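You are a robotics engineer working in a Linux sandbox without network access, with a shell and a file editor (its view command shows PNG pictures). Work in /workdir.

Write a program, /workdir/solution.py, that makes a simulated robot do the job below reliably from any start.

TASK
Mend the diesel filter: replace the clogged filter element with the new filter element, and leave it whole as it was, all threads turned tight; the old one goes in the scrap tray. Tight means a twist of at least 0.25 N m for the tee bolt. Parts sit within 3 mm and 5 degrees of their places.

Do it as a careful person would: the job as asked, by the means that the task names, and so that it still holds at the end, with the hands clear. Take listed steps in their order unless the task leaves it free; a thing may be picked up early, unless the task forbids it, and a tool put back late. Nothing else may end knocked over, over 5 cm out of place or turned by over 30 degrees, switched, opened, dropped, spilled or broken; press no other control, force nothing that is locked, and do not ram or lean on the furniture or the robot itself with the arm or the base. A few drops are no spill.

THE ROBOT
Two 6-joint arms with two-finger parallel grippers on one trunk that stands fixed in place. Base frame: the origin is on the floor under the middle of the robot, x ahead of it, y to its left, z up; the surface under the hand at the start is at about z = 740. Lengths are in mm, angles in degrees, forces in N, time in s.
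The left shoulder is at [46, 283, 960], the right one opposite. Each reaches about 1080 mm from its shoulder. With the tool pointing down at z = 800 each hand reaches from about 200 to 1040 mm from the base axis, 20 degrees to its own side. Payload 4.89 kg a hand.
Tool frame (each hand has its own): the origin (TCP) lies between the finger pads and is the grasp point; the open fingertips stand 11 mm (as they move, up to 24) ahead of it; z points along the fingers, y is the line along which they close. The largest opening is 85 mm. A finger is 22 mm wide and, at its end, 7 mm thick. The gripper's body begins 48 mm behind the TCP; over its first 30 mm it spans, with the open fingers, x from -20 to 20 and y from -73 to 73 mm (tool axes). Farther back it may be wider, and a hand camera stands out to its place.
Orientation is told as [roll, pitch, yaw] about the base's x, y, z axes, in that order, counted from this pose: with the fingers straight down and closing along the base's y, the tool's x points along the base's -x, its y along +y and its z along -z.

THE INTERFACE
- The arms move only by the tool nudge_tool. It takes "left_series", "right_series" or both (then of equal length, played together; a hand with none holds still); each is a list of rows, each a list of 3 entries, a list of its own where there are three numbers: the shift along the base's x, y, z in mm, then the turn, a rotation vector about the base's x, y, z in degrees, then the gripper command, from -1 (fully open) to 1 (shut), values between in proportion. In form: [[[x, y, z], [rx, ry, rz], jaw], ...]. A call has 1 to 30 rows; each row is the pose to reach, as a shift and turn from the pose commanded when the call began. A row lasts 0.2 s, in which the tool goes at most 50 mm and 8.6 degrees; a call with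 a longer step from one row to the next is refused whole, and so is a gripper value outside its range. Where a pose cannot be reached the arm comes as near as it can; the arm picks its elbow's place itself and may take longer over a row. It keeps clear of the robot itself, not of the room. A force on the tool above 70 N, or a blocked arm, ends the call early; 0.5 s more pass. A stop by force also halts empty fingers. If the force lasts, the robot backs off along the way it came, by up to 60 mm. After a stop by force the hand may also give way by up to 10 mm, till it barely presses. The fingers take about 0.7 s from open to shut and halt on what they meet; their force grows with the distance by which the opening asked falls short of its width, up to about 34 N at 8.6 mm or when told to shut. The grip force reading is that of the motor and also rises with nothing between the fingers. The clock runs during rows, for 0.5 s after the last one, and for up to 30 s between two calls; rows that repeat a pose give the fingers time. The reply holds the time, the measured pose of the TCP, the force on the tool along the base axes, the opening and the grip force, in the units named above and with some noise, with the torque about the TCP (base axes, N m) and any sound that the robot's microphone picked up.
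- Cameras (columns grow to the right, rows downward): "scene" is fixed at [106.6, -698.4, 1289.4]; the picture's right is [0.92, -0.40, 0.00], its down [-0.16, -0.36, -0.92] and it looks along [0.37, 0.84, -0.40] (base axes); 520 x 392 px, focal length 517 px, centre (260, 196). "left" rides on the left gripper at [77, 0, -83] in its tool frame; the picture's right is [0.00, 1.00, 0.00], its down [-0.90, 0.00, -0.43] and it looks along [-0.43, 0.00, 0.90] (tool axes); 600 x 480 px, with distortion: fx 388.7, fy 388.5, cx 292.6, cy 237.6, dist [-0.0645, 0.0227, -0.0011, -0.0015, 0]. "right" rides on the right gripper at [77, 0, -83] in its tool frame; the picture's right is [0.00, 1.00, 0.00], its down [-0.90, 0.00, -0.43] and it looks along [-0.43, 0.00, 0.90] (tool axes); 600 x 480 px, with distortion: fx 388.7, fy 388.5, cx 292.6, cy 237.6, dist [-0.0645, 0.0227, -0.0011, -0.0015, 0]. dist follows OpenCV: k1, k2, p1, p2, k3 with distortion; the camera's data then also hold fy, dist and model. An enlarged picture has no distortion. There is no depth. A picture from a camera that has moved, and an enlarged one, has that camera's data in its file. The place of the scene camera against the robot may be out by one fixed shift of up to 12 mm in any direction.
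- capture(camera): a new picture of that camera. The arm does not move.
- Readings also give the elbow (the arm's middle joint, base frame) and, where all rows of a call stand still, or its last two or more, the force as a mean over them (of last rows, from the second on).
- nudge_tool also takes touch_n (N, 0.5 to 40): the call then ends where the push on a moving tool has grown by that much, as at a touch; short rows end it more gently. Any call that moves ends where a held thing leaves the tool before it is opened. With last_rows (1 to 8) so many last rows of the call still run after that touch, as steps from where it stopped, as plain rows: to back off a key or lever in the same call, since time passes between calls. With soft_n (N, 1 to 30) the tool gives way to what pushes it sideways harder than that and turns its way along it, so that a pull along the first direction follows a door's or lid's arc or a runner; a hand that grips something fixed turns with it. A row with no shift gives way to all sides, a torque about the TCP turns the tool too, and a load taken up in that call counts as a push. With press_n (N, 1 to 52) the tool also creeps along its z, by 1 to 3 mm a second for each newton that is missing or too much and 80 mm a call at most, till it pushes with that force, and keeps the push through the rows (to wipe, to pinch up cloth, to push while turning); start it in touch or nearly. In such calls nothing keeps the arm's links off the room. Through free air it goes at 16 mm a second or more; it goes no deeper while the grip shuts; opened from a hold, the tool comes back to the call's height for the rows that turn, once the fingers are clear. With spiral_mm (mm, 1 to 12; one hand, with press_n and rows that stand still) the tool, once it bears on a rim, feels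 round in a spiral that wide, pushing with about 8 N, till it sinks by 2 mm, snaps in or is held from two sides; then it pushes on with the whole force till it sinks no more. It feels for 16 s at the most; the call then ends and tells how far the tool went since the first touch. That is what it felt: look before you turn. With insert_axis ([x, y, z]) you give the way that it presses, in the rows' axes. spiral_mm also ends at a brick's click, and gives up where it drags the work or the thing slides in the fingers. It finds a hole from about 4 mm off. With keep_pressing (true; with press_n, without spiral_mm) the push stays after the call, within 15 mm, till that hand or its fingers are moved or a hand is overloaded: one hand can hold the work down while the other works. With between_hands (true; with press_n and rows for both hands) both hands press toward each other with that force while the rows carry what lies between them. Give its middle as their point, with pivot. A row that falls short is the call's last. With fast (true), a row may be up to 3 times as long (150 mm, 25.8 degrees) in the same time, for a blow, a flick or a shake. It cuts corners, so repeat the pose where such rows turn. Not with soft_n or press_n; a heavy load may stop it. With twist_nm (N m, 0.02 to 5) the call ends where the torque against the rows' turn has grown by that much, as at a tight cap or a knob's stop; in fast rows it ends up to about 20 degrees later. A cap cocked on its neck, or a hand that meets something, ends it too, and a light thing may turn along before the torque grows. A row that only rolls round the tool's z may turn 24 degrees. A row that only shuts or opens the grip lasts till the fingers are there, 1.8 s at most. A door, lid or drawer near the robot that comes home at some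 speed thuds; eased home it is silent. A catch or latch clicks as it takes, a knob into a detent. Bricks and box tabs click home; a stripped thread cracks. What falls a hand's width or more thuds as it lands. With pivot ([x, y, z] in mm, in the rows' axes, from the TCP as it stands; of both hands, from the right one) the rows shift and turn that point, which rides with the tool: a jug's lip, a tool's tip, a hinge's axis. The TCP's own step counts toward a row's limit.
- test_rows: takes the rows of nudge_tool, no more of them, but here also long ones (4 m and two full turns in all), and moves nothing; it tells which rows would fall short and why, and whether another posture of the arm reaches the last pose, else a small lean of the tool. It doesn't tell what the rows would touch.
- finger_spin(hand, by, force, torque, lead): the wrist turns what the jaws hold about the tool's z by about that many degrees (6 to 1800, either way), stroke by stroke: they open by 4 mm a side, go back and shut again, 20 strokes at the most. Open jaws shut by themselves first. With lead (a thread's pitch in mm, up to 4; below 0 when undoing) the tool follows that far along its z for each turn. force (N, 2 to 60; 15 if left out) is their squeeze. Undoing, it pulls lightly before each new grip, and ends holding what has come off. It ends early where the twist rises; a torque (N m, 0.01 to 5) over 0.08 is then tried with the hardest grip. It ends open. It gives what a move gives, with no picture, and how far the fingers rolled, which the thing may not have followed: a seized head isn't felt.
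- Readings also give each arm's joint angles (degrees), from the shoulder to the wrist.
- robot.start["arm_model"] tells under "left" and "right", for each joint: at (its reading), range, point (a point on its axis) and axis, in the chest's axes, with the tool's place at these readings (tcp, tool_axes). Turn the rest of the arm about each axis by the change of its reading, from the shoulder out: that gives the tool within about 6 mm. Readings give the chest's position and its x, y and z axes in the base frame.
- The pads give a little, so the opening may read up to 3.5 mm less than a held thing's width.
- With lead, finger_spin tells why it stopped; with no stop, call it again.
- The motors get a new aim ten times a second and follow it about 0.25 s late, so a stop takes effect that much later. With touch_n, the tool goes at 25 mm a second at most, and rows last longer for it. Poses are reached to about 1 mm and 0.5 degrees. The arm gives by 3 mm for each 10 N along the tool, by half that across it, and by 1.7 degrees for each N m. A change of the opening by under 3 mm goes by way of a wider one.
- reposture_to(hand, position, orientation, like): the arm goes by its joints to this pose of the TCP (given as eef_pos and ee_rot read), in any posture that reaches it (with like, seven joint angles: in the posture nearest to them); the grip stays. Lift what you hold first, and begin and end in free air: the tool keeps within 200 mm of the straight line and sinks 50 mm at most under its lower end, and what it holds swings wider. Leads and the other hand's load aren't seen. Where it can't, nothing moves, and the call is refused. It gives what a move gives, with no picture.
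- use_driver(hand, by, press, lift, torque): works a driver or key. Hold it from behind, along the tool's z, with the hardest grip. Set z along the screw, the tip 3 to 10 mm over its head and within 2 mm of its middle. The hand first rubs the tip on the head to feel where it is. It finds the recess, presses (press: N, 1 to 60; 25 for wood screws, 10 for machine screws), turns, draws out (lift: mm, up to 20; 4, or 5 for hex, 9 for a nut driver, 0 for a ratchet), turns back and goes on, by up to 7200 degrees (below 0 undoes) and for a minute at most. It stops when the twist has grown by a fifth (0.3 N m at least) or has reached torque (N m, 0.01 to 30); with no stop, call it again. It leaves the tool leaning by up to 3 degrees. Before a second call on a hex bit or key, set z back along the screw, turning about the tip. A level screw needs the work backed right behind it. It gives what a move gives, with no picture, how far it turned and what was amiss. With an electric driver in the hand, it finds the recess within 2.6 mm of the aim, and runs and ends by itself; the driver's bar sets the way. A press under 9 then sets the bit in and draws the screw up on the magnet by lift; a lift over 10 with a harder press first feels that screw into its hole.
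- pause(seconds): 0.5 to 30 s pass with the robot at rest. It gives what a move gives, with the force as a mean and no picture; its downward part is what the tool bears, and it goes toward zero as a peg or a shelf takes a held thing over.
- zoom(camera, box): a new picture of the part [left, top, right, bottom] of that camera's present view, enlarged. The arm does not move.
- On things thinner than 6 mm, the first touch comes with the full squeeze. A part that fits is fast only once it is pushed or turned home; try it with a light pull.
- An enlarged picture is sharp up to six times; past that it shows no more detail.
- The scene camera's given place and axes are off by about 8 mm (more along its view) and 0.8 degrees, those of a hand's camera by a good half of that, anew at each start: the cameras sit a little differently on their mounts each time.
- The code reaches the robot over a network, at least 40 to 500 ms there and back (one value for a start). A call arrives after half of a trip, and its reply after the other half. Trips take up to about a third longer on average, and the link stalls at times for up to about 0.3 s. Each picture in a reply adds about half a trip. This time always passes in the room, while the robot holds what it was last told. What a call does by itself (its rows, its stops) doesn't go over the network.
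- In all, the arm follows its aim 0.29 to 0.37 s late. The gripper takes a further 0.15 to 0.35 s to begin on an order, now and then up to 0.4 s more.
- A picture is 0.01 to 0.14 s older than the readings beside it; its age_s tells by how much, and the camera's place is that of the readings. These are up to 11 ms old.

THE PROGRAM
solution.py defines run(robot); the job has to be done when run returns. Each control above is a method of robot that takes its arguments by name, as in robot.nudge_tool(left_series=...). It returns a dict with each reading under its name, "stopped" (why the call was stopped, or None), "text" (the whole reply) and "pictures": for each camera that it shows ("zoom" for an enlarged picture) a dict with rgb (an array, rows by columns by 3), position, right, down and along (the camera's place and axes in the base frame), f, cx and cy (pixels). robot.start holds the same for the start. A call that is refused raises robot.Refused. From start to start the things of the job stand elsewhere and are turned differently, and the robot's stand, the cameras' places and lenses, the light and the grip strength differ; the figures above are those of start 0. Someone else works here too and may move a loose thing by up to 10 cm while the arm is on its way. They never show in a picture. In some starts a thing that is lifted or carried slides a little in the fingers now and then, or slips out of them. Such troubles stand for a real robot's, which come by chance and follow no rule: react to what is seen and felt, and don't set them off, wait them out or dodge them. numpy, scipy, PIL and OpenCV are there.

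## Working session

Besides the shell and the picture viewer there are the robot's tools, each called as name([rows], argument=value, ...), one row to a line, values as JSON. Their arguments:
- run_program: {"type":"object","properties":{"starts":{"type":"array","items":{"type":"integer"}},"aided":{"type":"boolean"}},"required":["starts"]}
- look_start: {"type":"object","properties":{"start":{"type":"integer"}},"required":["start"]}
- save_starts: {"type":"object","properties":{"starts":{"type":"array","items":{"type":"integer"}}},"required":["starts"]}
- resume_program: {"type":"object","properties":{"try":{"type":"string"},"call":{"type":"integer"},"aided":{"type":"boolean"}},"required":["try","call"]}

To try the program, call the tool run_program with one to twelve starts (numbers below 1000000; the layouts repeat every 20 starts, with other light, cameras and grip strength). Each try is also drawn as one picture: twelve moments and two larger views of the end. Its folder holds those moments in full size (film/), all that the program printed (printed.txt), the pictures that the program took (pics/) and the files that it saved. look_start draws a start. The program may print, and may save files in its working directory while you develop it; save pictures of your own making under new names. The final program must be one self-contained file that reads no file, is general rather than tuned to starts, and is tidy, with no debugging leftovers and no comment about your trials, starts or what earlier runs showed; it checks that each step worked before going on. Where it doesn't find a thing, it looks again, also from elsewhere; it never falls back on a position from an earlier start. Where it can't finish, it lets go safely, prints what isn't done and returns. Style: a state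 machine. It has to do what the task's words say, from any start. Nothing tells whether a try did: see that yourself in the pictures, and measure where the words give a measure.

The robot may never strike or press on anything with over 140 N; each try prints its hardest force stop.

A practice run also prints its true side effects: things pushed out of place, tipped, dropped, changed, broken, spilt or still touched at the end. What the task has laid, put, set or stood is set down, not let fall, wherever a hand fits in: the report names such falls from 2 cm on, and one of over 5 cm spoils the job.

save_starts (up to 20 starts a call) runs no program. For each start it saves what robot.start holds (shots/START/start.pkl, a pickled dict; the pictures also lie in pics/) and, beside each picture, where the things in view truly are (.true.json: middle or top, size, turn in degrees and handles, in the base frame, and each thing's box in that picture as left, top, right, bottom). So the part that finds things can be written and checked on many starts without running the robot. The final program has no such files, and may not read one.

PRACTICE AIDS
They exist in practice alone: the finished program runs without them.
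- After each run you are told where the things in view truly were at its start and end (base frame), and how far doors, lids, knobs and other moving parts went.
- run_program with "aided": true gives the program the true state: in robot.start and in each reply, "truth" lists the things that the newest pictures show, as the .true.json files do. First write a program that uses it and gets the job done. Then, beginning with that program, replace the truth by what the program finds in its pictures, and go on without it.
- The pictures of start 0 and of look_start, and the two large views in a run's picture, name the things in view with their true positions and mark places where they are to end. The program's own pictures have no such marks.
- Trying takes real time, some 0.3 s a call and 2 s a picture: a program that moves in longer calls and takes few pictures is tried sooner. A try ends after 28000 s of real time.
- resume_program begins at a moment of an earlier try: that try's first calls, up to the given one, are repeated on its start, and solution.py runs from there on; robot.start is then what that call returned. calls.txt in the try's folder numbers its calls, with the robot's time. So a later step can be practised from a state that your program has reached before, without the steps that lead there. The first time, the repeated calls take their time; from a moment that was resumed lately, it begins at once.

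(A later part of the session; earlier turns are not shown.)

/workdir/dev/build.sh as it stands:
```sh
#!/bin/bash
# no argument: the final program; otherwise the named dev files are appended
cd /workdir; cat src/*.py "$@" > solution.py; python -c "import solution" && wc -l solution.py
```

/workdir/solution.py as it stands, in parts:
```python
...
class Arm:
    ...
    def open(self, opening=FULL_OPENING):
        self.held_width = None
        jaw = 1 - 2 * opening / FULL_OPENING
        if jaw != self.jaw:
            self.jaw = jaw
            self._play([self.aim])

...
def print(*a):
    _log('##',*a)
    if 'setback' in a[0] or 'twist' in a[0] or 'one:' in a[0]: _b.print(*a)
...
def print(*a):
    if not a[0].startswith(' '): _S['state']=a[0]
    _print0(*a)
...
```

```bash
cd /workdir; cat src/g_job.py; cat dev/inject.py; cat dev/wrap.py
```

```text
# ---------------------------------------------------------------- the job

BENCH_LEVEL = 740.0
SNUG = 0.2                  # N m: the twist that tells that the bolt is down
TIGHT = 0.6                 # N m: the twist that it has to hold, well over the 0.25 asked for
SEIZED = 2.0                # N m: a bolt that takes more is not forced

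ALONG_THE_BENCH = [(500, y) for y in (0, 220, -220, 440)]     # places from which to search it

# Lookouts are (x, y, z, yaw, lean about y) of the hand, counted from a point on the bench.
OVER_THE_FILTER = ((-20, 0, 380, 0, 0),)
ROUND_THE_FILTER = ((0, 0, 280, 90, 0), (20, 0, 285, 0, 25), (-60, 0, 255, 0, -20), (0, 0, 265, -90, 0),
                    (0, 0, 300, -165, 0))
OVER_THE_BENCH = ((-110, 220, 390, 0, 0), (-140, 0, 390, 0, 0), (-120, -220, 390, 0, 0))
FARTHER_OUT = ((-110, -420, 400, 0, 0), (60, -150, 400, -120, 0), (60, 150, 400, -160, 0), (-110, 430, 400, 0, 0))
CLOSE_BY = ((0, 0, 230, 60, 0), (0, 0, 230, -60, 0), (0, 0, 230, -150, 0), (-40, 0, 230, 0, 0))


class Job:
    """The state machine. Each state is a method that gives the next one; after a setback the
    bench is surveyed anew, and the job goes on from what is seen there."""

    MOST_SETBACKS = 6

    def __init__(self, robot):
        self.robot = robot
        self.hand = Hand(robot, "left")
        self.arm = self.hand.arm
        self.scene = None
        self.album = []
        self.lid_home = self.bolt_home = None
        self.screwed, self.scrapped, self.closed, self.tight = True, False, False, False

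    def run(self):
        setbacks = Counter()
        state = self.make_room
        while state:
            print(state.__name__.replace("_", " "))
            try:
                state = state()
            except Exception as trouble:    # whatever it is, the hand must not be left holding a part
                print(f"  setback: {trouble}")
                setbacks[state] += 1
                if state == self.withdraw:
                    break
                state = self.withdraw if setbacks[state] > self.MOST_SETBACKS else self.recover
        self.report()

    def next_step(self):
        scene = self.scene
        if self.tight:
            return self.withdraw if self.scrapped else self.scrap_clogged_element
        if self.closed:
            return self.tighten_bolt if scene.bolt_in_lid() else self.put_bolt_in
        if self.screwed:
            return self.unscrew_bolt
        if scene.seated("new element") and self.scrapped:
            return self.put_lid_on
        if apart(scene.poses["lid"], scene.foot) < 90 or tilt(scene.poses["lid"]) > 4:
            return self.set_lid_aside
        return self.fit_new_element if self.scrapped else self.scrap_clogged_element

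    def report(self):
        aims = {"the clogged element is not in the scrap tray": self.scrapped,
                "the new element is not in the housing": self.scene and self.scene.seated("new element"),
                "the lid is not back on": self.closed,
                "the tee bolt has not been tightened": self.tight}
        left = [text for text, done in aims.items() if not done]
        print("Not done: " + "; ".join(left) if left else "Done: the filter is mended.")

    # States that look

    def make_room(self):
        """Moves the idle hand out to its own side, above everything."""
        idle = Arm(self.robot, "right")
        idle.go(pointing_down((450, -520, BENCH_LEVEL + 420)))
        return self.find_filter

    def find_filter(self):
        """Looks closely at each blue lump that the scene camera shows, then along the bench."""
        overview = View(self.robot.capture(camera="scene")["pictures"]["scene"])
        spots = lumps([overview], "blue", 36, [BENCH_LEVEL + LID_SEAT], (550, 0), 450)
        for x, y in [*spots[:3, :2], *ALONG_THE_BENCH]:
            self.hand.bench_tone = None
            views = self.hand.look_from(np.array([x, y, BENCH_LEVEL]), OVER_THE_FILTER)
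            if not views:
                continue
            view = views[0]
            self.hand.bench_tone = view.bench_tone
            for lump in lumps([view], "blue", 36, [BENCH_LEVEL + LID_SEAT], (x, y), 200)[:2]:
                lid = fit_thing(Thing(LID, shift(*lump)), (20, 20, 6, 0, 0, 0), [view])
                if lid.support > 0.45 and self.measure_filter(at_height(lid.thing.pose, BENCH_LEVEL), view):
                    return self.survey
        raise Setback("the filter is not to be seen")

    def measure_filter(self, foot, first_view):
        """Fits the whole filter and the camera's mount together, to views from all round."""
        views = [first_view] + self.hand.look_from(foot[:3, 3], ROUND_THE_FILTER)
        bar = bar_heading(views, raised(foot, SEATS["bolt"]))

        def model(x):
            for view in views:
                view.pose = view.told @ shift(*x[:3]) @ turn(*x[3:6])
            base = foot @ shift(*x[6:9])
            return [Thing(BOARD, base @ turn(z=x[9])), Thing(LID, raised(base, SEATS["lid"])),
                    Thing(BOLT, raised(base, SEATS["bolt"]) @ turn(z=bar + x[10]))]

        x, fits = fit_things(model, (5, 5, 5, 0.6, 0.6, 0.6, 15, 15, 5, 10, 15), views,
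                             [Thing(HOUSING, foot)], COARSE + FINE + (1,))
        if min(fit.support for fit in fits) < 0.5:
            return False
        board, self.lid_home, self.bolt_home = (fit.thing.pose for fit in fits)
        self.hand.mount = shift(*x[:3]) @ turn(*x[3:6])
        self.scene = self.hand.scene = Scene(board)
        self.scene.poses = {"lid": self.lid_home, "bolt": self.bolt_home,
                            "clogged element": self.scene.seat("clogged element")}
        self.album = views
        return True

    def survey(self):
        """Finds every loose thing, and maps the rest of the bench."""
        scene = self.scene
        views = self.hand.look_from(scene.foot[:3, 3], OVER_THE_BENCH)
        for name in SHAPES:
            covered = "element" in name and scene.seated(name) and apart(scene.poses["lid"], scene.foot) < 20
            if covered or name == "bolt" and self.find_bolt_in_lid(views):
                continue
            if not scene.confirm(name, views, SURE) and not self.find(name, views):
                views += self.hand.look_from(scene.foot[:3, 3], FARTHER_OUT)
                if not self.find(name, views):
                    raise Setback(f"the {name} is not to be seen")
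        scene.clutter = scene.clutter or [Clutter(self.album + views, scene.foot, scene.things())]
        self.scrapped = self.scrapped and scene.in_tray("clogged element")
        self.closed = self.closed and scene.seated("lid")
        self.screwed = scene.bolt_in_lid() and apart(scene.poses["bolt"], scene.foot) < 4
        return self.next_step()

    def look_closely(self, pose):
        return self.hand.look_from(at_height(pose, self.scene.level)[:3, 3], CLOSE_BY, enough=2)

    def find_bolt_in_lid(self, views):
        lid = self.scene.poses["lid"]
        return self.scene.see_bolt_in_lid(tilt(lid) > 20 and self.look_closely(lid) or views)

    def find(self, name, views):
        """Looks closely at each spot where the views suggest the thing."""
        scene = self.scene
        for hint in scene.search(name, views, scene.foot[:3, 3], 450)[:3]:
            pose = hint.thing.pose
            close = self.look_closely(pose)
            fits = close and scene.search(name, close, pose[:3, 3], 30, [pose])
            if fits and scene.merit(fits[0]) > SURE:
                scene.note(name, fits[0].thing.pose)
                return True
        return False

    def recover(self):
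        """Lets things come to rest and gets the hand free of them."""
        if not self.scene:
            return self.find_filter
        self.arm.wait(2)
        self.hand.take_stock()
        if self.hand.load:
            self.stand_aside(next(iter(self.hand.load)))
        elif self.arm.opening > 5:
            self.arm.open(min(self.arm.opening + 40, FULL_OPENING))
        self.lift_hand()
        return self.survey

    def lift_hand(self):
        self.arm.go(at_height(self.arm.aim, max(self.arm.aim[2, 3], BENCH_LEVEL + 280)), LOADED)
        self.arm.open()

    # States that move a part

    def move(self, name, targets, depth, into=None):
        """Takes a part to the best of some targets, and sees that it stands there."""
        hand, scene = self.hand, self.scene
        plan = hand.plan(name, targets)
        if name not in hand.load:
            hand.pick(name, plan)
        hand.put(name, plan, depth, into)
        views = [hand.look()]
        scene.note(name, plan.target)
        if not (name == "bolt" and scene.bolt_in_lid() or scene.confirm(name, views)):
            raise Setback(f"the {name} did not stay where it was put")
        if name in ("lid", "bolt") and scene.bolt_in_lid():
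            self.see_bolt(views)

    def see_bolt(self, views):
        if not self.scene.see_bolt_in_lid(views):
            raise Setback("the bolt is not to be seen in the lid")

    def upright_at(self, name, place, height):
        """The part standing over a place, facing as it does now."""
        return shift(*place[:3, 3]) @ shift(z=height) @ turn(z=heading(self.hand.pose_of(name)[:3, 1]) - 90)

    def restings(self, name, place):
        """The ways to set a part down on a level place, with their costs: on end, or lying as it does.
        A lid that lies too far over for the wrist is set on its rim, to settle upright from there."""
        pose, upright = self.hand.pose_of(name), self.upright_at(name, place, 0)
        lying = moved_to(turn(z=180 - heading(pose[:3, 2])) @ pose, place[:3, 3])
        ways = [(upright, 0)]
        if 60 < tilt(pose) < 140:
            ways += ([(upright @ turn(y=24), 0.6), (lying, 5)] if name == "lid" else
                     [(upright @ turn(y=180), 0), (lying, 2)])
        return [(raised(way, place[2, 3] - Thing(SHAPES[name], way).points()[:, 2].min()), cost) for way, cost in ways]

    def stand_aside(self, name):
        """Stands a part on a free place; the bolt goes into the socket on the board."""
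        if name == "bolt":
            self.move(name, [(self.upright_at(name, self.scene.socket, 0), 0)], 50)
        else:
            self.move(name, self.restings(name, self.scene.free_place(name)), 25)
        if tilt(self.scene.poses[name]) > 20:
            raise Setback(f"the {name} is not upright yet")

    def bring_home(self, name, seat, depth):
        if tilt(self.scene.poses[name]) > 20:
            return self.stand_aside(name)
        self.move(name, [(seat, 0)], depth)
        if not self.scene.seated(name):
            raise Setback(f"the {name} is not seated")

    def set_lid_aside(self):
        self.stand_aside("lid")
        return self.next_step()

    def scrap_clogged_element(self):
        name = "clogged element"
        self.move(name, self.restings(name, raised(self.scene.poses["tray"], TRAY_FLOOR)), 35, "tray")
        self.scrapped = self.scene.in_tray(name)
        if not self.scrapped:
            raise Setback(f"the {name} is not in the tray")
        return self.next_step()

    def fit_new_element(self):
        name = "new element"
        self.bring_home(name, self.upright_at(name, self.scene.foot, ELEMENT_SEAT), 40)
        return self.next_step()

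    def put_lid_on(self):
        self.bring_home("lid", self.lid_home, 70)
        self.closed = self.scene.seated("lid")
        return self.next_step()

    def put_bolt_in(self):
        if tilt(self.scene.poses["bolt"]) > 20:
            self.stand_aside("bolt")
        else:
            self.move("bolt", [(self.upright_at("bolt", self.scene.seat("bolt"), THREAD), 0)], SHANK)
        return self.next_step()

    # States that turn the bolt

    def grip_head(self, yaw, height):
        """Takes the bolt by its head, across the bar; height is how far the head is off the lid."""
        position = carry(self.scene.seat("bolt"), (HEAD_GRIP.height + height) * UP)
        self.arm.open(HEAD_GRIP.opening)
        if np.linalg.norm(self.arm.aim[:3, 3] - position) > 10:
            self.hand.travel(pointing_down(position + 35 * UP, yaw))
            if self.arm.feel(pointing_down(position, yaw)):
                raise Setback("the hand met something on its way to the bolt")
        else:
            self.arm.roll(yaw, position[2] - self.arm.aim[2, 3])
            self.arm.go(pointing_down(position, yaw))
        if not self.arm.grip(HEAD_GRIP.width):
            self.arm.open(HEAD_GRIP.opening)
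            raise Setback("the fingers did not get the bolt's head")

    def leave_bolt(self):
        self.arm.open(HEAD_GRIP.opening)
        self.arm.go(raised(self.arm.aim, HOVER), LOADED)
        self.see_bolt([self.hand.look()])

    def bolt_state(self, middle_yaw):
        """The hand's yaw nearest to the given one that suits the bar, and how far the head is off the lid."""
        bolt = self.scene.poses["bolt"]
        return middle_yaw + wrap(heading(bolt[:3, 0]) - middle_yaw, 180), bolt[2, 3] - self.bolt_home[2, 3]

    def unscrew_bolt(self):
        """Half turns under a light pull, until the bolt comes up with the hand."""
        yaw, height = self.bolt_state(-60)
        for _ in range(int(3 * THREAD / PITCH)):
            self.grip_head(yaw, min(height, THREAD))
            start = self.arm.pose[2, 3]
            if self.arm.roll(90, 2, first=2.5, twist_nm=SEIZED):
                break
            height, yaw = height + PITCH * (90 - yaw) / 360, -90
            if self.arm.pose[2, 3] > start + 3 and self.arm.pull < 3:
                self.screwed = False
                self.arm.go(raised(self.arm.aim, -3.6))
                self.leave_bolt()
                return self.next_step()
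        self.leave_bolt()
        raise Setback("the bolt does not come free")

    def tighten_bolt(self):
        """Half turns until the twist rises, a slow turn until it is firm, and small steps to measure it."""
        yaw, height = self.bolt_state(40)
        for _ in range(int(3 * THREAD / PITCH)):
            self.grip_head(yaw, max(height, 0))
            if (self.arm.roll(-90, -1.5, 12, twist_nm=SNUG)
                    and self.arm.roll(bearing_of(self.arm.aim)[0] - 60, 0, 3, twist_nm=TIGHT)
                    and self.arm.wind_up(TIGHT)):
                self.leave_bolt()
                return self.inspect
            end = bearing_of(self.arm.aim)[0]
            height, yaw = height - PITCH * (yaw - end) / 360, 40 + wrap(end - 40, 180)
        self.leave_bolt()
        raise Setback("the bolt does not get tight")

    def inspect(self):
        """Sees from three sides that the twist has come from a bolt that is down on a seated lid."""
        scene = self.scene
        views = self.hand.look_from(scene.foot[:3, 3], ROUND_THE_FILTER[2:])
        lid = fit_thing(Thing(LID, scene.seat("lid")), (3, 3, 3, 3, 3, 0), views, scene.things(["lid"]), (5,) + FINE)
        scene.poses["lid"] = lid.thing.pose
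        self.see_bolt(views)
        self.tight = self.closed = lid.support > SURE and scene.seated("lid") and scene.seated("bolt")
        if not self.tight:
            raise Setback("lid and bolt do not sit as they did")
        return self.survey

    def withdraw(self):
        """Lowers whatever is still held onto what is under it, lets go and lifts the hand clear."""
        if self.hand.load and self.arm.held_width:
            self.arm.feel(at_height(self.arm.aim, BENCH_LEVEL))
        self.arm.open()
        self.lift_hand()
        self.arm.go(pointing_down((*self.arm.aim[:2, 3], BENCH_LEVEL + 400), bearing_of(self.arm.aim)[0]))


def run(robot):
    Job(robot).run()


# ======== practice only: lets parts fall at random moments, to exercise the recovery
_DROPS=DROPS_HERE
_rng=None; _plan={}
def _inject(robot,kw):
    global _rng
    job=_S['job']
    if _rng is None:
        _rng=np.random.default_rng(int(abs(sum(robot.start['left_eef_pos'])*10+sum(robot.start['left_ft_force'])*1000))+SEED_HERE)
        for k,share in _DROPS.items(): _plan[k]=[int(_rng.random()<share),_rng.uniform(0.0,0.6)]
    if not job.hand.load or 'left_series' not in kw or len(kw)>1 or len(kw['left_series'])<5: return
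    key=_S.get('state')
    if key not in _plan: return
    end=kw['left_series'][-1][0]
    if not (np.hypot(*end[:2])>40 if _plan[key][0] else end[2]>20): return
    if _DROPS[key]<0:
        _plan.pop(key); _log('!! bolt catch injected'); z=[0,0,0]; d=job.arm.aim[2,3]-(job.hand.origins['lid'][2,3]+44)
        robot.nudge_tool(left_series=[[[0,0,-d*k/4],z,1] for k in (1,2,3,4,4)])
        robot.nudge_tool(left_series=[[z,z,0]]); robot.nudge_tool(left_series=[[[0,0,11*k],z,0] for k in (1,2,3,4,4)]); robot.nudge_tool(left_series=[[z,z,1]]*2)
        e=end[2]+d-44
        if _DROPS[key]<-1: _plan['recover']=[1,0.1]; _DROPS['recover']=1
        return {'left_series':[[[0,0,e*k/8],z,1] for k in (1,2,3,4,5,6,7,8,8)]}
    rows=[list(r) for r in kw['left_series']]; k=max(0,int(_plan.pop(key)[1]*len(rows))-1)
    rows=(rows+[list(rows[-1]) for _ in range(9)])[:30]
    w=1-2*min(job.arm.opening+8,85)/85
    for r in rows[k:k+4]: r[2]=w
    _log('!! drop injected at row',k,'of',len(kw['left_series']),_r(rows[k][0],0))
    return {'left_series':rows}
_print0=print
def print(*a):
    if not a[0].startswith(' '): _S['state']=a[0]
    _print0(*a)
def _stop(self):
    self.tight=True; return self.withdraw
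_stop.__name__='tighten_bolt'
if SKIP_HERE: Job.tighten_bolt=_stop
if _DROPS.pop('slide',0):
    _pick=Hand.pick
    def _pick2(self,name,plan):
        if name=='bolt' or tilt(self.scene.poses[name])>10: return _pick(self,name,plan)
        d,a=(_rng.uniform(3,9),_rng.uniform(-6,6)) if name=='lid' else (_rng.uniform(8,24),_rng.uniform(-12,12))
        _log('!! slide injected',_r([d,a])); _log(' o ')
        s=shift(z=-d)@turn(y=a); _pick(self,name,plan._replace(grasp=plan.grasp@s))
        self.load={n:s@p for n,p in self.load.items()}
    Hand.pick=_pick2


# ======== practice wrapper: logs calls, fits and (when aided) the truth; never part of the final program
import json as _json, time as _time, pickle as _pickle, builtins as _b, traceback as _tb
_KEYS={'tee bolt':'bolt','filter lid':'lid','new filter element':'new element','clogged filter element':'clogged element','scrap tray':'tray'}
_T={}; _S={'n':0,'pics':0,'job':None}
def _log(*a):
    with open('log.txt','a') as f: _b.print(*a,file=f)
def print(*a):
    _log('##',*a)
    if 'setback' in a[0] or 'twist' in a[0] or 'one:' in a[0]: _b.print(*a)
def _r(v,k=1): return np.round(np.asarray(v,float),k).tolist()
class _Robot:
    def __init__(s,r): s.r=r; s.start=r.start; s.Refused=r.Refused; s.truth(r.start)
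    def truth(s,r):
        ch=[]
        for o in r.get('truth',()):
            if o['name'] in _KEYS and 'centre' in o:
                k=_KEYS[o['name']]; v=(o['centre'],o['yaw'],o['tilt'])
                if _T.get(k)!=v: ch.append(f"{k[:4]}{[int(x) for x in v[0]]}y{v[1]:.0f}t{v[2]}")
                _T[k]=v
        return ' '.join(ch)
    def __getattr__(s,name):
        def call(**kw):
            if name=='nudge_tool' and '_inject' in globals(): kw=_inject(s.r,kw) or kw
            r=getattr(s.r,name)(**kw); _S['n']+=1; t=s.truth(r)
            if name=='nudge_tool' and 'left_series' in kw:
                o={k:v for k,v in kw.items() if 'series' not in k}
                _log(_S['n'],r['time'],len(kw['left_series']),o or '',r['left_eef_pos'],r['left_ee_rot'],'F',r.get('left_mean force',r['left_ft_force']),'T',r['left_wrist_torque'][2],'o',r['left_opening'],(r['stopped'] or '')[28:60],r.get('heard',''),t)
            elif name=='capture': _S['pics']+=1; _log(_S['n'],'picture',_S['pics'],t)
            else: _log(_S['n'],name,r['text'][:100] if name=='test_rows' else '',t)
            return r
        return call
def _err(name,pose):
    c=carry(pose,(0,0,-29 if name=='bolt' else 12 if name=='tray' else 0))
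    return f"{name} {_r(c)} tilt {tilt(pose):.1f} yaw {heading(pose[:3,0]):.0f}"+(f" err {_r(c-_T[name][0])} true tilt {_T[name][2]}" if name in _T else '')
def _after(cls,meth,f):
    old=getattr(cls,meth)
    def new(self,*a,**k):
        t=_time.process_time(); r=old(self,*a,**k); _log('   ',meth,f(self,r,*a),f'({_time.process_time()-t:.1f}s)'); return r
    new.__name__=meth; setattr(cls,meth,new)
_ft=fit_things; _last=[]; _last9=[]
def fit_things(*a,**k):
    r=_ft(*a,**k); _last.append(r); del _last[:-2]; _last9.append(r); del _last9[:-9]; return r
_sup=lambda: ' '.join(f'{f.support:.2f}/{f.shown:.2f}' for r in _last for f in r[1])
_after(Scene,'confirm',lambda s,r,name,*a:(_err(name,s.poses[name]) if r else name+' NOT THERE')+' '+_sup())
_after(Scene,'search',lambda s,r,name,*a:(_err(name,r[0].thing.pose)+f' {r[0].support:.2f}/{r[0].shown:.2f} '+str(_r([f.support for f in r[1:]],2)) if r else name+' NONE'))
_after(Scene,'see_bolt_in_lid',lambda s,r,*a:(_err('bolt',s.poses['bolt']) if r else 'NOT THERE')+f" {max(f.support for r in _last9 for f in r[1]):.2f}")
_after(Hand,'_check_load',lambda s,r,name,*a:_err(name,s.arm.pose@s.load[name])+' '+_sup()+str([_r(x[0]) for x in _last]))
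_after(Hand,'plan',lambda s,r,name,*a:f"{r.grip[:4]} pick {_r(bearing_of(s.pose_of(name)@r.grasp),0)} put {_r(bearing_of(r.target@r.grasp),0)} at {_r(r.target[:3,3])}")
_after(Job,'inspect',lambda s,r,*a:_err('lid',s.scene.poses['lid']))
_after(Job,'measure_filter',lambda s,r,*a:f"{r} {_r(_last[-1][0])} {_sup()} "+(_err('lid',s.scene.poses['lid']) if r else ''))
_views=[]; _look=Hand.look
def _look2(s):
    v=_look(s); _views.append(dict(n=_S['n'],pic=_S['pics'],tool=s.arm.pose,opening=s.arm.opening,true=dict(_T),poses=dict(s.scene.poses) if s.scene else {},load=dict(s.load))); return v
Hand.look=_look2
def run(robot):
    Job.MOST_SETBACKS=6
    job=_S['job']=Job(_Robot(robot))
    try: job.run()
    except Exception: _log(_tb.format_exc()); raise
    finally:
        _pickle.dump(dict(views=_views,mount=job.hand.mount,tone=job.hand.bench_tone,foot=job.scene and job.scene.foot,clutter=job.scene and job.scene.clutter and (job.scene.clutter[0].heights,job.scene.clutter[0].bare)),open('state.pkl','wb'))
```

```bash
cd /workdir; dev/build.sh; awk 'length>120{print FILENAME": "FNR}' solution.py
cat > /tmp/chk.py <<'E'
import ast,builtins,collections
src=open('/workdir/solution.py').read(); t=ast.parse(src)
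defs=set(); loads=collections.Counter(); attrs=collections.Counter()
for n in ast.walk(t):
    if isinstance(n,(ast.FunctionDef,ast.ClassDef)): defs.add(n.name)
    elif isinstance(n,ast.Name):
        if isinstance(n.ctx,ast.Load): loads[n.id]+=1
        else: defs.add(n.id)
    elif isinstance(n,ast.arg): defs.add(n.arg)
    elif isinstance(n,ast.alias): defs.add((n.asname or n.name))
    elif isinstance(n,ast.Attribute) and isinstance(n.ctx,ast.Load): attrs[n.attr]+=1
    elif isinstance(n,ast.ExceptHandler) and n.name: defs.add(n.name)
print('undefined',[k for k in loads if k not in defs and not hasattr(builtins,k)])
print('unused',[k for k in defs if not loads[k] and not attrs[k]])
E
python /tmp/chk.py; grep -n -i -E "open\(['\"]|pickle|truth|debug|trial|start [0-9]|todo|practice" solution.py; cp solution.py dev/final_038.py; md5sum solution.py
```

```text
1422 solution.py
undefined []
unused ['__init__', '_']
fc20c73bb7c9179c1e58ca17b2a7500a  solution.py
```

run_program(starts=[2010,2011,2012,2013,2014,2015,2016,2017,2018,2019,2020,2021], aided=false)

```text
start 2010: the program ran to its end; ended at 645 s after 277 calls; force stops 0; side effects: none; picture: runs/038_start2010/film.png
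truly, at the start (base frame, mm): new filter element middle [465.0, -121.0, 776.0], turned 107.0 degrees; filter lid middle [470.0, 90.0, 880.0], turned -90.0 degrees; tee bolt middle [470.0, 90.0, 887.0], turned -90.0 degrees; scrap tray top [320.0, -65.0, 744.0], turned -90.0 degrees; leaflet middle [687.0, 81.0, 873.0], turned -91.0 degrees; jaw crown middle [525.0, 425.0, 750.0], turned -90.0 degrees; yellow plug middle [448.0, -187.0, 748.0], turned -90.0 degrees; yellow plug middle [448.0, -283.0, 748.0], turned -90.0 degrees; leaflet middle [714.0, 595.0, 873.0], turned -90.0 degrees; wiring chart middle [726.0, -400.0, 873.0], turned -90.0 degrees; red plug middle [448.0, -352.0, 748.0], turned -90.0 degrees; yellow lead middle [335.0, -235.0, 743.0]
truly, at the end (base frame, mm): filter lid middle [470.0, 90.0, 880.0], turned -90.0 degrees; tee bolt middle [470.0, 90.0, 887.0], turned 64.0 degrees; clogged filter element middle [320.0, -65.0, 780.0], turned -90.0 degrees; scrap tray top [320.0, -65.0, 744.0], turned -90.0 degrees; scrap tray middle [320.0, -65.0, 752.0], turned -90.0 degrees; yellow plug middle [448.0, -187.0, 748.0], turned -90.0 degrees; yellow lead middle [335.0, -235.0, 743.0]; red plug middle [448.0, -448.0, 748.0], turned -90.0 degrees; yellow plug middle [448.0, -283.0, 748.0], turned -90.0 degrees; red plug middle [448.0, -352.0, 748.0], turned -90.0 degrees; red lead middle [335.0, -400.0, 743.0]; wiring chart middle [726.0, -400.0, 873.0], turned -90.0 degrees
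make room
find filter
survey
unscrew bolt
set lid aside
scrap clogged element
fit new element
put lid on
  setback: the part slipped out of the fingers
recover
survey
put lid on
tighten bolt
  it holds a twist of 0.60 N m
inspect
survey
withdraw
Done: the filter is mended.

start 2011: the program ran to its end; ended at 696 s after 293 calls; force stops 0; side effects: none; picture: runs/038_start2011/film.png
truly, at the start (base frame, mm): new filter element middle [454.0, -124.0, 776.0], turned -132.0 degrees; filter lid middle [470.0, 40.0, 880.0], turned -90.0 degrees; tee bolt middle [470.0, 40.0, 887.0], turned -90.0 degrees; scrap tray top [320.0, -115.0, 744.0], turned -90.0 degrees; leaflet middle [667.0, 89.0, 873.0], turned -77.0 degrees; yellow plug middle [448.0, -237.0, 748.0], turned -90.0 degrees; yellow plug middle [448.0, -333.0, 748.0], turned -90.0 degrees
truly, at the end (base frame, mm): filter lid middle [470.0, 39.0, 880.0], turned -90.0 degrees; tee bolt middle [470.0, 40.0, 887.0], turned 59.0 degrees; clogged filter element middle [320.0, -116.0, 780.0], turned -90.0 degrees; scrap tray top [320.0, -115.0, 744.0], turned -90.0 degrees; scrap tray middle [320.0, -115.0, 752.0], turned -90.0 degrees; yellow plug middle [448.0, -237.0, 748.0], turned -90.0 degrees; yellow lead middle [335.0, -285.0, 743.0]; red plug middle [448.0, -498.0, 748.0], turned -90.0 degrees; red plug middle [448.0, -402.0, 748.0], turned -90.0 degrees; yellow plug middle [448.0, -333.0, 748.0], turned -90.0 degrees; wiring chart middle [726.0, -450.0, 873.0], turned -90.0 degrees; red lead middle [335.0, -450.0, 743.0]
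make room
find filter
survey
unscrew bolt
set lid aside
  setback: something holds the lid back
recover
survey
unscrew bolt
set lid aside
scrap clogged element
fit new element
put lid on
tighten bolt
  it holds a twist of 0.75 N m
inspect
survey
withdraw
Done: the filter is mended.

start 2012: the program ran to its end; ended at 656 s after 255 calls; force stops 0; side effects: none; picture: runs/038_start2012/film.png
truly, at the start (base frame, mm): new filter element middle [551.0, -93.0, 776.0], turned -37.0 degrees; filter lid middle [470.0, 90.0, 880.0], turned -90.0 degrees; tee bolt middle [470.0, 90.0, 887.0], turned -90.0 degrees; scrap tray top [320.0, -65.0, 744.0], turned -90.0 degrees; leaflet middle [714.0, 90.0, 873.0], turned -90.0 degrees; jaw crown middle [525.0, 425.0, 750.0], turned -90.0 degrees; yellow plug middle [448.0, -187.0, 748.0], turned -90.0 degrees; yellow plug middle [448.0, -283.0, 748.0], turned -90.0 degrees
truly, at the end (base frame, mm): filter lid middle [470.0, 90.0, 880.0], turned -90.0 degrees; tee bolt middle [470.0, 90.0, 887.0], turned 65.0 degrees; clogged filter element middle [320.0, -65.0, 780.0], turned -90.0 degrees; scrap tray top [320.0, -65.0, 744.0], turned -90.0 degrees; scrap tray middle [320.0, -65.0, 752.0], turned -90.0 degrees; yellow plug middle [448.0, -187.0, 748.0], turned -90.0 degrees; yellow lead middle [335.0, -235.0, 743.0]; red plug middle [448.0, -448.0, 748.0], turned -90.0 degrees; yellow plug middle [448.0, -283.0, 748.0], turned -90.0 degrees; red plug middle [448.0, -352.0, 748.0], turned -90.0 degrees; wiring chart middle [726.0, -400.0, 873.0], turned -90.0 degrees; red lead middle [335.0, -400.0, 743.0]
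make room
find filter
survey
unscrew bolt
set lid aside
scrap clogged element
fit new element
put lid on
tighten bolt
  it holds a twist of 0.61 N m
inspect
survey
withdraw
Done: the filter is mended.

start 2013: the program ran to its end; ended at 653 s after 254 calls; force stops 0; side effects: none; picture: runs/038_start2013/film.png
truly, at the start (base frame, mm): new filter element middle [549.0, -57.0, 776.0], turned -83.0 degrees; filter lid middle [470.0, 90.0, 880.0], turned -90.0 degrees; tee bolt middle [470.0, 90.0, 887.0], turned -90.0 degrees; scrap tray top [320.0, -65.0, 744.0], turned -90.0 degrees; leaflet middle [701.0, 86.0, 873.0], turned -91.0 degrees; leaflet middle [714.0, 595.0, 873.0], turned -90.0 degrees; jaw crown middle [525.0, 425.0, 750.0], turned -90.0 degrees; yellow plug middle [448.0, -187.0, 748.0], turned -90.0 degrees; yellow plug middle [448.0, -283.0, 748.0], turned -90.0 degrees; wiring chart middle [726.0, -400.0, 873.0], turned -90.0 degrees; top nut middle [415.0, 425.0, 750.0], turned -90.0 degrees; red plug middle [448.0, -352.0, 748.0], turned -90.0 degrees; yellow lead middle [335.0, -235.0, 743.0]
truly, at the end (base frame, mm): filter lid middle [470.0, 91.0, 880.0], turned -90.0 degrees; tee bolt middle [470.0, 90.0, 887.0], turned 67.0 degrees; clogged filter element middle [319.0, -65.0, 780.0], turned -90.0 degrees; scrap tray top [320.0, -65.0, 744.0], turned -90.0 degrees; scrap tray middle [320.0, -65.0, 752.0], turned -90.0 degrees; yellow plug middle [448.0, -187.0, 748.0], turned -90.0 degrees; yellow lead middle [335.0, -235.0, 743.0]; red plug middle [448.0, -448.0, 748.0], turned -90.0 degrees; yellow plug middle [448.0, -283.0, 748.0], turned -90.0 degrees; red plug middle [448.0, -352.0, 748.0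], turned -90.0 degrees; red lead middle [335.0, -400.0, 743.0]; wiring chart middle [726.0, -400.0, 873.0], turned -90.0 degrees
make room
find filter
survey
unscrew bolt
set lid aside
scrap clogged element
fit new element
put lid on
tighten bolt
  it holds a twist of 0.61 N m
inspect
survey
withdraw
Done: the filter is mended.

start 2014: the program ran to its end; ended at 572 s after 255 calls; force stops 0; side effects: none; picture: runs/038_start2014/film.png
truly, at the start (base frame, mm): new filter element middle [467.0, -71.0, 776.0], turned -112.0 degrees; filter lid middle [470.0, 90.0, 880.0], turned -90.0 degrees; tee bolt middle [470.0, 90.0, 887.0], turned -90.0 degrees; scrap tray top [320.0, -65.0, 744.0], turned -90.0 degrees; yellow plug middle [448.0, -187.0, 748.0], turned -90.0 degrees; yellow plug middle [448.0, -283.0, 748.0], turned -90.0 degrees; leaflet middle [693.0, 85.0, 873.0], turned -98.0 degrees; wiring chart middle [726.0, -400.0, 873.0], turned -90.0 degrees; red plug middle [448.0, -352.0, 748.0], turned -90.0 degrees; yellow lead middle [335.0, -235.0, 743.0]
truly, at the end (base frame, mm): filter lid middle [470.0, 91.0, 880.0], turned -90.0 degrees; tee bolt middle [470.0, 90.0, 887.0], turned 59.0 degrees; clogged filter element middle [320.0, -64.0, 780.0], turned -86.0 degrees; scrap tray top [320.0, -65.0, 744.0], turned -90.0 degrees; scrap tray middle [320.0, -65.0, 752.0], turned -90.0 degrees; yellow plug middle [448.0, -187.0, 748.0], turned -90.0 degrees; yellow lead middle [335.0, -235.0, 743.0]; red plug middle [448.0, -448.0, 748.0], turned -90.0 degrees; yellow plug middle [448.0, -283.0, 748.0], turned -90.0 degrees; red plug middle [448.0, -352.0, 748.0], turned -90.0 degrees; wiring chart middle [726.0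, -400.0, 873.0], turned -90.0 degrees; red lead middle [335.0, -400.0, 743.0]
make room
find filter
survey
unscrew bolt
set lid aside
scrap clogged element
fit new element
put lid on
tighten bolt
  it holds a twist of 0.70 N m
inspect
survey
withdraw
Done: the filter is mended.

start 2015: the program ran to its end; ended at 633 s after 258 calls; force stops 0; side effects: none; picture: runs/038_start2015/film.png
truly, at the start (base frame, mm): new filter element middle [457.0, -112.0, 776.0], turned -64.0 degrees; filter lid middle [470.0, 40.0, 880.0], turned -90.0 degrees; tee bolt middle [470.0, 40.0, 887.0], turned -90.0 degrees; scrap tray top [320.0, -115.0, 744.0], turned -90.0 degrees; leaflet middle [685.0, 48.0, 873.0], turned -92.0 degrees; wiring chart middle [726.0, -450.0, 873.0], turned -90.0 degrees; jaw crown middle [525.0, 375.0, 750.0], turned -90.0 degrees; top nut middle [415.0, 375.0, 750.0], turned -90.0 degrees; yellow plug middle [449.0, -333.0, 748.0], turned -90.0 degrees; yellow plug middle [449.0, -237.0, 748.0], turned -90.0 degrees; red plug middle [449.0, -402.0, 748.0], turned -90.0 degrees
truly, at the end (base frame, mm): filter lid middle [471.0, 41.0, 880.0], turned -90.0 degrees; tee bolt middle [470.0, 40.0, 887.0], turned -116.0 degrees; clogged filter element middle [320.0, -115.0, 780.0], turned -90.0 degrees; scrap tray top [320.0, -115.0, 744.0], turned -90.0 degrees; scrap tray middle [320.0, -115.0, 752.0], turned -90.0 degrees; yellow plug middle [449.0, -237.0, 748.0], turned -90.0 degrees; yellow lead middle [336.0, -285.0, 743.0]; red plug middle [449.0, -498.0, 748.0], turned -90.0 degrees; red plug middle [449.0, -402.0, 748.0], turned -90.0 degrees; yellow plug middle [449.0, -333.0, 748.0], turned -90.0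 degrees; wiring chart middle [726.0, -450.0, 873.0], turned -90.0 degrees; red lead middle [336.0, -450.0, 743.0]
make room
find filter
survey
unscrew bolt
set lid aside
scrap clogged element
fit new element
put lid on
tighten bolt
  it holds a twist of 0.63 N m
inspect
survey
withdraw
Done: the filter is mended.

start 2016: the program ran to its end; ended at 614 s after 252 calls; force stops 0; side effects: none; picture: runs/038_start2016/film.png
truly, at the start (base frame, mm): new filter element middle [510.0, -70.0, 776.0], turned -15.0 degrees; filter lid middle [520.0, 140.0, 880.0], turned -90.0 degrees; tee bolt middle [520.0, 140.0, 887.0], turned -90.0 degrees; scrap tray top [370.0, -15.0, 744.0], turned -90.0 degrees; leaflet middle [729.0, 179.0, 873.0], turned -83.0 degrees; yellow plug middle [498.0, -137.0, 748.0], turned -90.0 degrees; feeder arm middle [359.0, 433.0, 773.0], turned -70.0 degrees; scrap tray middle [370.0, -15.0, 752.0], turned -90.0 degrees; yellow lead middle [385.0, -185.0, 743.0]; yellow plug middle [498.0, -233.0, 748.0], turned -90.0 degrees; top nut middle [465.0, 475.0, 750.0], turned -90.0 degrees; drive shaft middle [355.0, 518.0, 802.0], turned -90.0 degrees; jaw crown middle [575.0, 475.0, 750.0], turned -90.0 degrees
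truly, at the end (base frame, mm): filter lid middle [521.0, 140.0, 880.0], turned -90.0 degrees; tee bolt middle [520.0, 140.0, 887.0], turned 64.0 degrees; clogged filter element middle [371.0, -15.0, 780.0], turned -90.0 degrees; scrap tray top [370.0, -15.0, 744.0], turned -90.0 degrees; scrap tray middle [370.0, -15.0, 752.0], turned -90.0 degrees; yellow plug middle [498.0, -137.0, 748.0], turned -90.0 degrees; yellow lead middle [385.0, -185.0, 743.0]; red plug middle [498.0, -398.0, 748.0], turned -90.0 degrees; yellow plug middle [498.0, -233.0, 748.0], turned -90.0 degrees
make room
find filter
survey
unscrew bolt
set lid aside
scrap clogged element
fit new element
put lid on
tighten bolt
  it holds a twist of 0.64 N m
inspect
survey
withdraw
Done: the filter is mended.

start 2017: the program ran to its end; ended at 632 s after 254 calls; force stops 0; side effects: none; picture: runs/038_start2017/film.png
truly, at the start (base frame, mm): new filter element middle [557.0, -61.0, 776.0], turned 77.0 degrees; filter lid middle [470.0, 90.0, 880.0], turned -90.0 degrees; tee bolt middle [470.0, 90.0, 887.0], turned -90.0 degrees; scrap tray top [320.0, -65.0, 744.0], turned -90.0 degrees; jaw crown middle [525.0, 425.0, 750.0], turned -90.0 degrees; leaflet middle [714.0, 92.0, 873.0], turned -91.0 degrees; top nut middle [415.0, 425.0, 750.0], turned -90.0 degrees; leaflet middle [714.0, 595.0, 873.0], turned -90.0 degrees; feeder arm middle [309.0, 383.0, 773.0], turned -70.0 degrees; drive shaft middle [305.0, 468.0, 802.0], turned -90.0 degrees; yellow plug middle [448.0, -187.0, 748.0], turned -90.0 degrees; parts block middle [305.0, 465.0, 763.0], turned -90.0 degrees
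truly, at the end (base frame, mm): filter lid middle [470.0, 90.0, 880.0], turned -90.0 degrees; tee bolt middle [470.0, 90.0, 887.0], turned 61.0 degrees; clogged filter element middle [320.0, -65.0, 780.0], turned -90.0 degrees; scrap tray top [320.0, -65.0, 744.0], turned -90.0 degrees; scrap tray middle [320.0, -65.0, 752.0], turned -90.0 degrees; yellow plug middle [448.0, -187.0, 748.0], turned -90.0 degrees; yellow lead middle [335.0, -235.0, 743.0]; red plug middle [448.0, -448.0, 748.0], turned -90.0 degrees; yellow plug middle [448.0, -283.0, 748.0], turned -90.0 degrees; red plug middle [448.0, -352.0, 748.0], turned -90.0 degrees; red lead middle [335.0, -400.0, 743.0]; wiring chart middle [726.0, -400.0, 873.0], turned -90.0 degrees
make room
find filter
survey
unscrew bolt
set lid aside
scrap clogged element
fit new element
put lid on
tighten bolt
  it holds a twist of 0.61 N m
inspect
survey
withdraw
Done: the filter is mended.

start 2018: the program ran to its end; ended at 636 s after 274 calls; force stops 0; side effects: none; picture: runs/038_start2018/film.png
truly, at the start (base frame, mm): new filter element middle [491.0, -77.0, 776.0], turned 58.0 degrees; filter lid middle [470.0, 90.0, 880.0], turned -90.0 degrees; tee bolt middle [470.0, 90.0, 887.0], turned -90.0 degrees; scrap tray top [320.0, -65.0, 744.0], turned -90.0 degrees; leaflet middle [709.0, 82.0, 873.0], turned -88.0 degrees; yellow plug middle [448.0, -187.0, 748.0], turned -90.0 degrees; jaw crown middle [525.0, 425.0, 750.0], turned -90.0 degrees; yellow plug middle [448.0, -283.0, 748.0], turned -90.0 degrees; top nut middle [415.0, 425.0, 750.0], turned -90.0 degrees; scrap tray middle [320.0, -65.0, 752.0], turned -90.0 degrees; wiring chart middle [726.0, -400.0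, 873.0], turned -90.0 degrees; yellow lead middle [335.0, -235.0, 743.0]; red plug middle [448.0, -352.0, 748.0], turned -90.0 degrees; leaflet middle [714.0, 595.0, 873.0], turned -90.0 degrees; feeder arm middle [309.0, 383.0, 773.0], turned -70.0 degrees
truly, at the end (base frame, mm): filter lid middle [471.0, 90.0, 880.0], turned -90.0 degrees; tee bolt middle [470.0, 90.0, 887.0], turned 68.0 degrees; clogged filter element middle [320.0, -66.0, 780.0], turned -90.0 degrees; scrap tray top [320.0, -65.0, 744.0], turned -90.0 degrees; scrap tray middle [320.0, -65.0, 752.0], turned -90.0 degrees; yellow plug middle [448.0, -187.0, 748.0], turned -90.0 degrees; yellow lead middle [335.0, -235.0, 743.0]; red plug middle [448.0, -448.0, 748.0], turned -90.0 degrees; yellow plug middle [448.0, -283.0, 748.0], turned -90.0 degrees; red plug middle [448.0, -352.0, 748.0], turned -90.0 degrees; red lead middle [335.0, -400.0, 743.0]; wiring chart middle [726.0, -400.0, 873.0], turned -90.0 degrees
make room
find filter
survey
unscrew bolt
set lid aside
scrap clogged element
fit new element
  setback: the part slipped out of the fingers
recover
survey
fit new element
put lid on
tighten bolt
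  it holds a twist of 0.65 N m
inspect
survey
withdraw
Done: the filter is mended.

start 2019: the program ran to its end; ended at 564 s after 253 calls; force stops 0; side effects: none; picture: runs/038_start2019/film.png
truly, at the start (base frame, mm): new filter element middle [458.0, -90.0, 776.0], turned -8.0 degrees; filter lid middle [470.0, 90.0, 880.0], turned -90.0 degrees; tee bolt middle [470.0, 90.0, 887.0], turned -90.0 degrees; scrap tray top [320.0, -65.0, 744.0], turned -90.0 degrees; leaflet middle [662.0, 78.0, 873.0], turned -87.0 degrees; yellow plug middle [448.0, -187.0, 748.0], turned -90.0 degrees; yellow plug middle [448.0, -283.0, 748.0], turned -90.0 degrees; jaw crown middle [525.0, 425.0, 750.0], turned -90.0 degrees; wiring chart middle [726.0, -400.0, 873.0], turned -90.0 degrees; red plug middle [448.0, -352.0, 748.0], turned -90.0 degrees
truly, at the end (base frame, mm): filter lid middle [471.0, 90.0, 880.0], turned -90.0 degrees; tee bolt middle [470.0, 90.0, 887.0], turned 62.0 degrees; clogged filter element middle [321.0, -66.0, 780.0], turned -90.0 degrees; scrap tray top [320.0, -65.0, 744.0], turned -90.0 degrees; scrap tray middle [320.0, -65.0, 752.0], turned -90.0 degrees; yellow plug middle [448.0, -187.0, 748.0], turned -90.0 degrees; yellow lead middle [335.0, -235.0, 743.0]; red plug middle [448.0, -448.0, 748.0], turned -90.0 degrees; yellow plug middle [448.0, -283.0, 748.0], turned -90.0 degrees; red plug middle [448.0, -352.0, 748.0], turned -90.0 degrees; wiring chart middle [726.0, -400.0, 873.0], turned -90.0 degrees; red lead middle [335.0, -400.0, 743.0]
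make room
find filter
survey
unscrew bolt
set lid aside
scrap clogged element
fit new element
put lid on
tighten bolt
  it holds a twist of 0.66 N m
inspect
survey
withdraw
Done: the filter is mended.

start 2020: the program ran to its end; ended at 561 s after 253 calls; force stops 0; side effects: none; picture: runs/038_start2020/film.png
truly, at the start (base frame, mm): new filter element middle [445.0, -117.0, 776.0], turned 174.0 degrees; filter lid middle [470.0, 90.0, 880.0], turned -90.0 degrees; tee bolt middle [470.0, 90.0, 887.0], turned -90.0 degrees; scrap tray top [320.0, -65.0, 744.0], turned -90.0 degrees; leaflet middle [728.0, 96.0, 873.0], turned -90.0 degrees; yellow plug middle [448.0, -187.0, 748.0], turned -90.0 degrees; yellow plug middle [448.0, -283.0, 748.0], turned -90.0 degrees; jaw crown middle [525.0, 425.0, 750.0], turned -90.0 degrees; wiring chart middle [726.0, -400.0, 873.0], turned -90.0 degrees; red plug middle [448.0, -352.0, 748.0], turned -90.0 degrees; leaflet middle [714.0, 595.0, 873.0], turned -90.0 degrees; yellow lead middle [335.0, -235.0, 743.0]; scrap tray middle [320.0, -65.0, 752.0], turned -90.0 degrees
truly, at the end (base frame, mm): filter lid middle [470.0, 89.0, 880.0], turned -90.0 degrees; tee bolt middle [470.0, 90.0, 887.0], turned 65.0 degrees; clogged filter element middle [319.0, -65.0, 780.0], turned -90.0 degrees; scrap tray top [320.0, -65.0, 744.0], turned -90.0 degrees; scrap tray middle [320.0, -65.0, 752.0], turned -90.0 degrees; yellow plug middle [448.0, -187.0, 748.0], turned -90.0 degrees; yellow lead middle [335.0, -235.0, 743.0]; red plug middle [448.0, -448.0, 748.0], turned -90.0 degrees; yellow plug middle [448.0, -283.0, 748.0], turned -90.0 degrees; red plug middle [448.0, -352.0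, 748.0], turned -90.0 degrees; wiring chart middle [726.0, -400.0, 873.0], turned -90.0 degrees; red lead middle [335.0, -400.0, 743.0]
make room
find filter
survey
unscrew bolt
set lid aside
scrap clogged element
fit new element
put lid on
tighten bolt
  it holds a twist of 0.65 N m
inspect
survey
withdraw
Done: the filter is mended.

start 2021: the program ran to its end; ended at 603 s after 252 calls; force stops 0; side effects: none; picture: runs/038_start2021/film.png
truly, at the start (base frame, mm): new filter element middle [475.0, -100.0, 776.0], turned -171.0 degrees; filter lid middle [470.0, 90.0, 880.0], turned -90.0 degrees; tee bolt middle [470.0, 90.0, 887.0], turned -90.0 degrees; scrap tray top [320.0, -65.0, 744.0], turned -90.0 degrees; leaflet middle [697.0, 120.0, 873.0], turned -87.0 degrees; yellow plug middle [448.0, -187.0, 748.0], turned -90.0 degrees; jaw crown middle [525.0, 425.0, 750.0], turned -90.0 degrees; yellow plug middle [448.0, -283.0, 748.0], turned -90.0 degrees; top nut middle [415.0, 425.0, 750.0], turned -90.0 degrees; red plug middle [448.0, -352.0, 748.0], turned -90.0 degrees; wiring chart middle [726.0, -400.0, 873.0], turned -90.0 degrees; feeder arm middle [309.0, 383.0, 773.0], turned -70.0 degrees; yellow lead middle [335.0, -235.0, 743.0]; drive shaft middle [305.0, 468.0, 802.0], turned -90.0 degrees; scrap tray middle [320.0, -65.0, 752.0], turned -90.0 degrees
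truly, at the end (base frame, mm): filter lid middle [470.0, 89.0, 880.0], turned -90.0 degrees; tee bolt middle [470.0, 90.0, 887.0], turned 65.0 degrees; clogged filter element middle [320.0, -64.0, 780.0], turned -90.0 degrees; scrap tray top [320.0, -65.0, 744.0], turned -90.0 degrees; scrap tray middle [320.0, -65.0, 752.0], turned -90.0 degrees; yellow plug middle [448.0, -187.0, 748.0], turned -90.0 degrees; yellow lead middle [335.0, -235.0, 743.0]; red plug middle [448.0, -448.0, 748.0], turned -90.0 degrees; yellow plug middle [448.0, -283.0, 748.0], turned -90.0 degrees; red plug middle [448.0, -352.0, 748.0], turned -90.0 degrees; red lead middle [335.0, -400.0, 743.0]; wiring chart middle [726.0, -400.0, 873.0], turned -90.0 degrees
make room
find filter
survey
unscrew bolt
set lid aside
scrap clogged element
fit new element
put lid on
tighten bolt
  it holds a twist of 0.67 N m
inspect
survey
withdraw
Done: the filter is mended.
```

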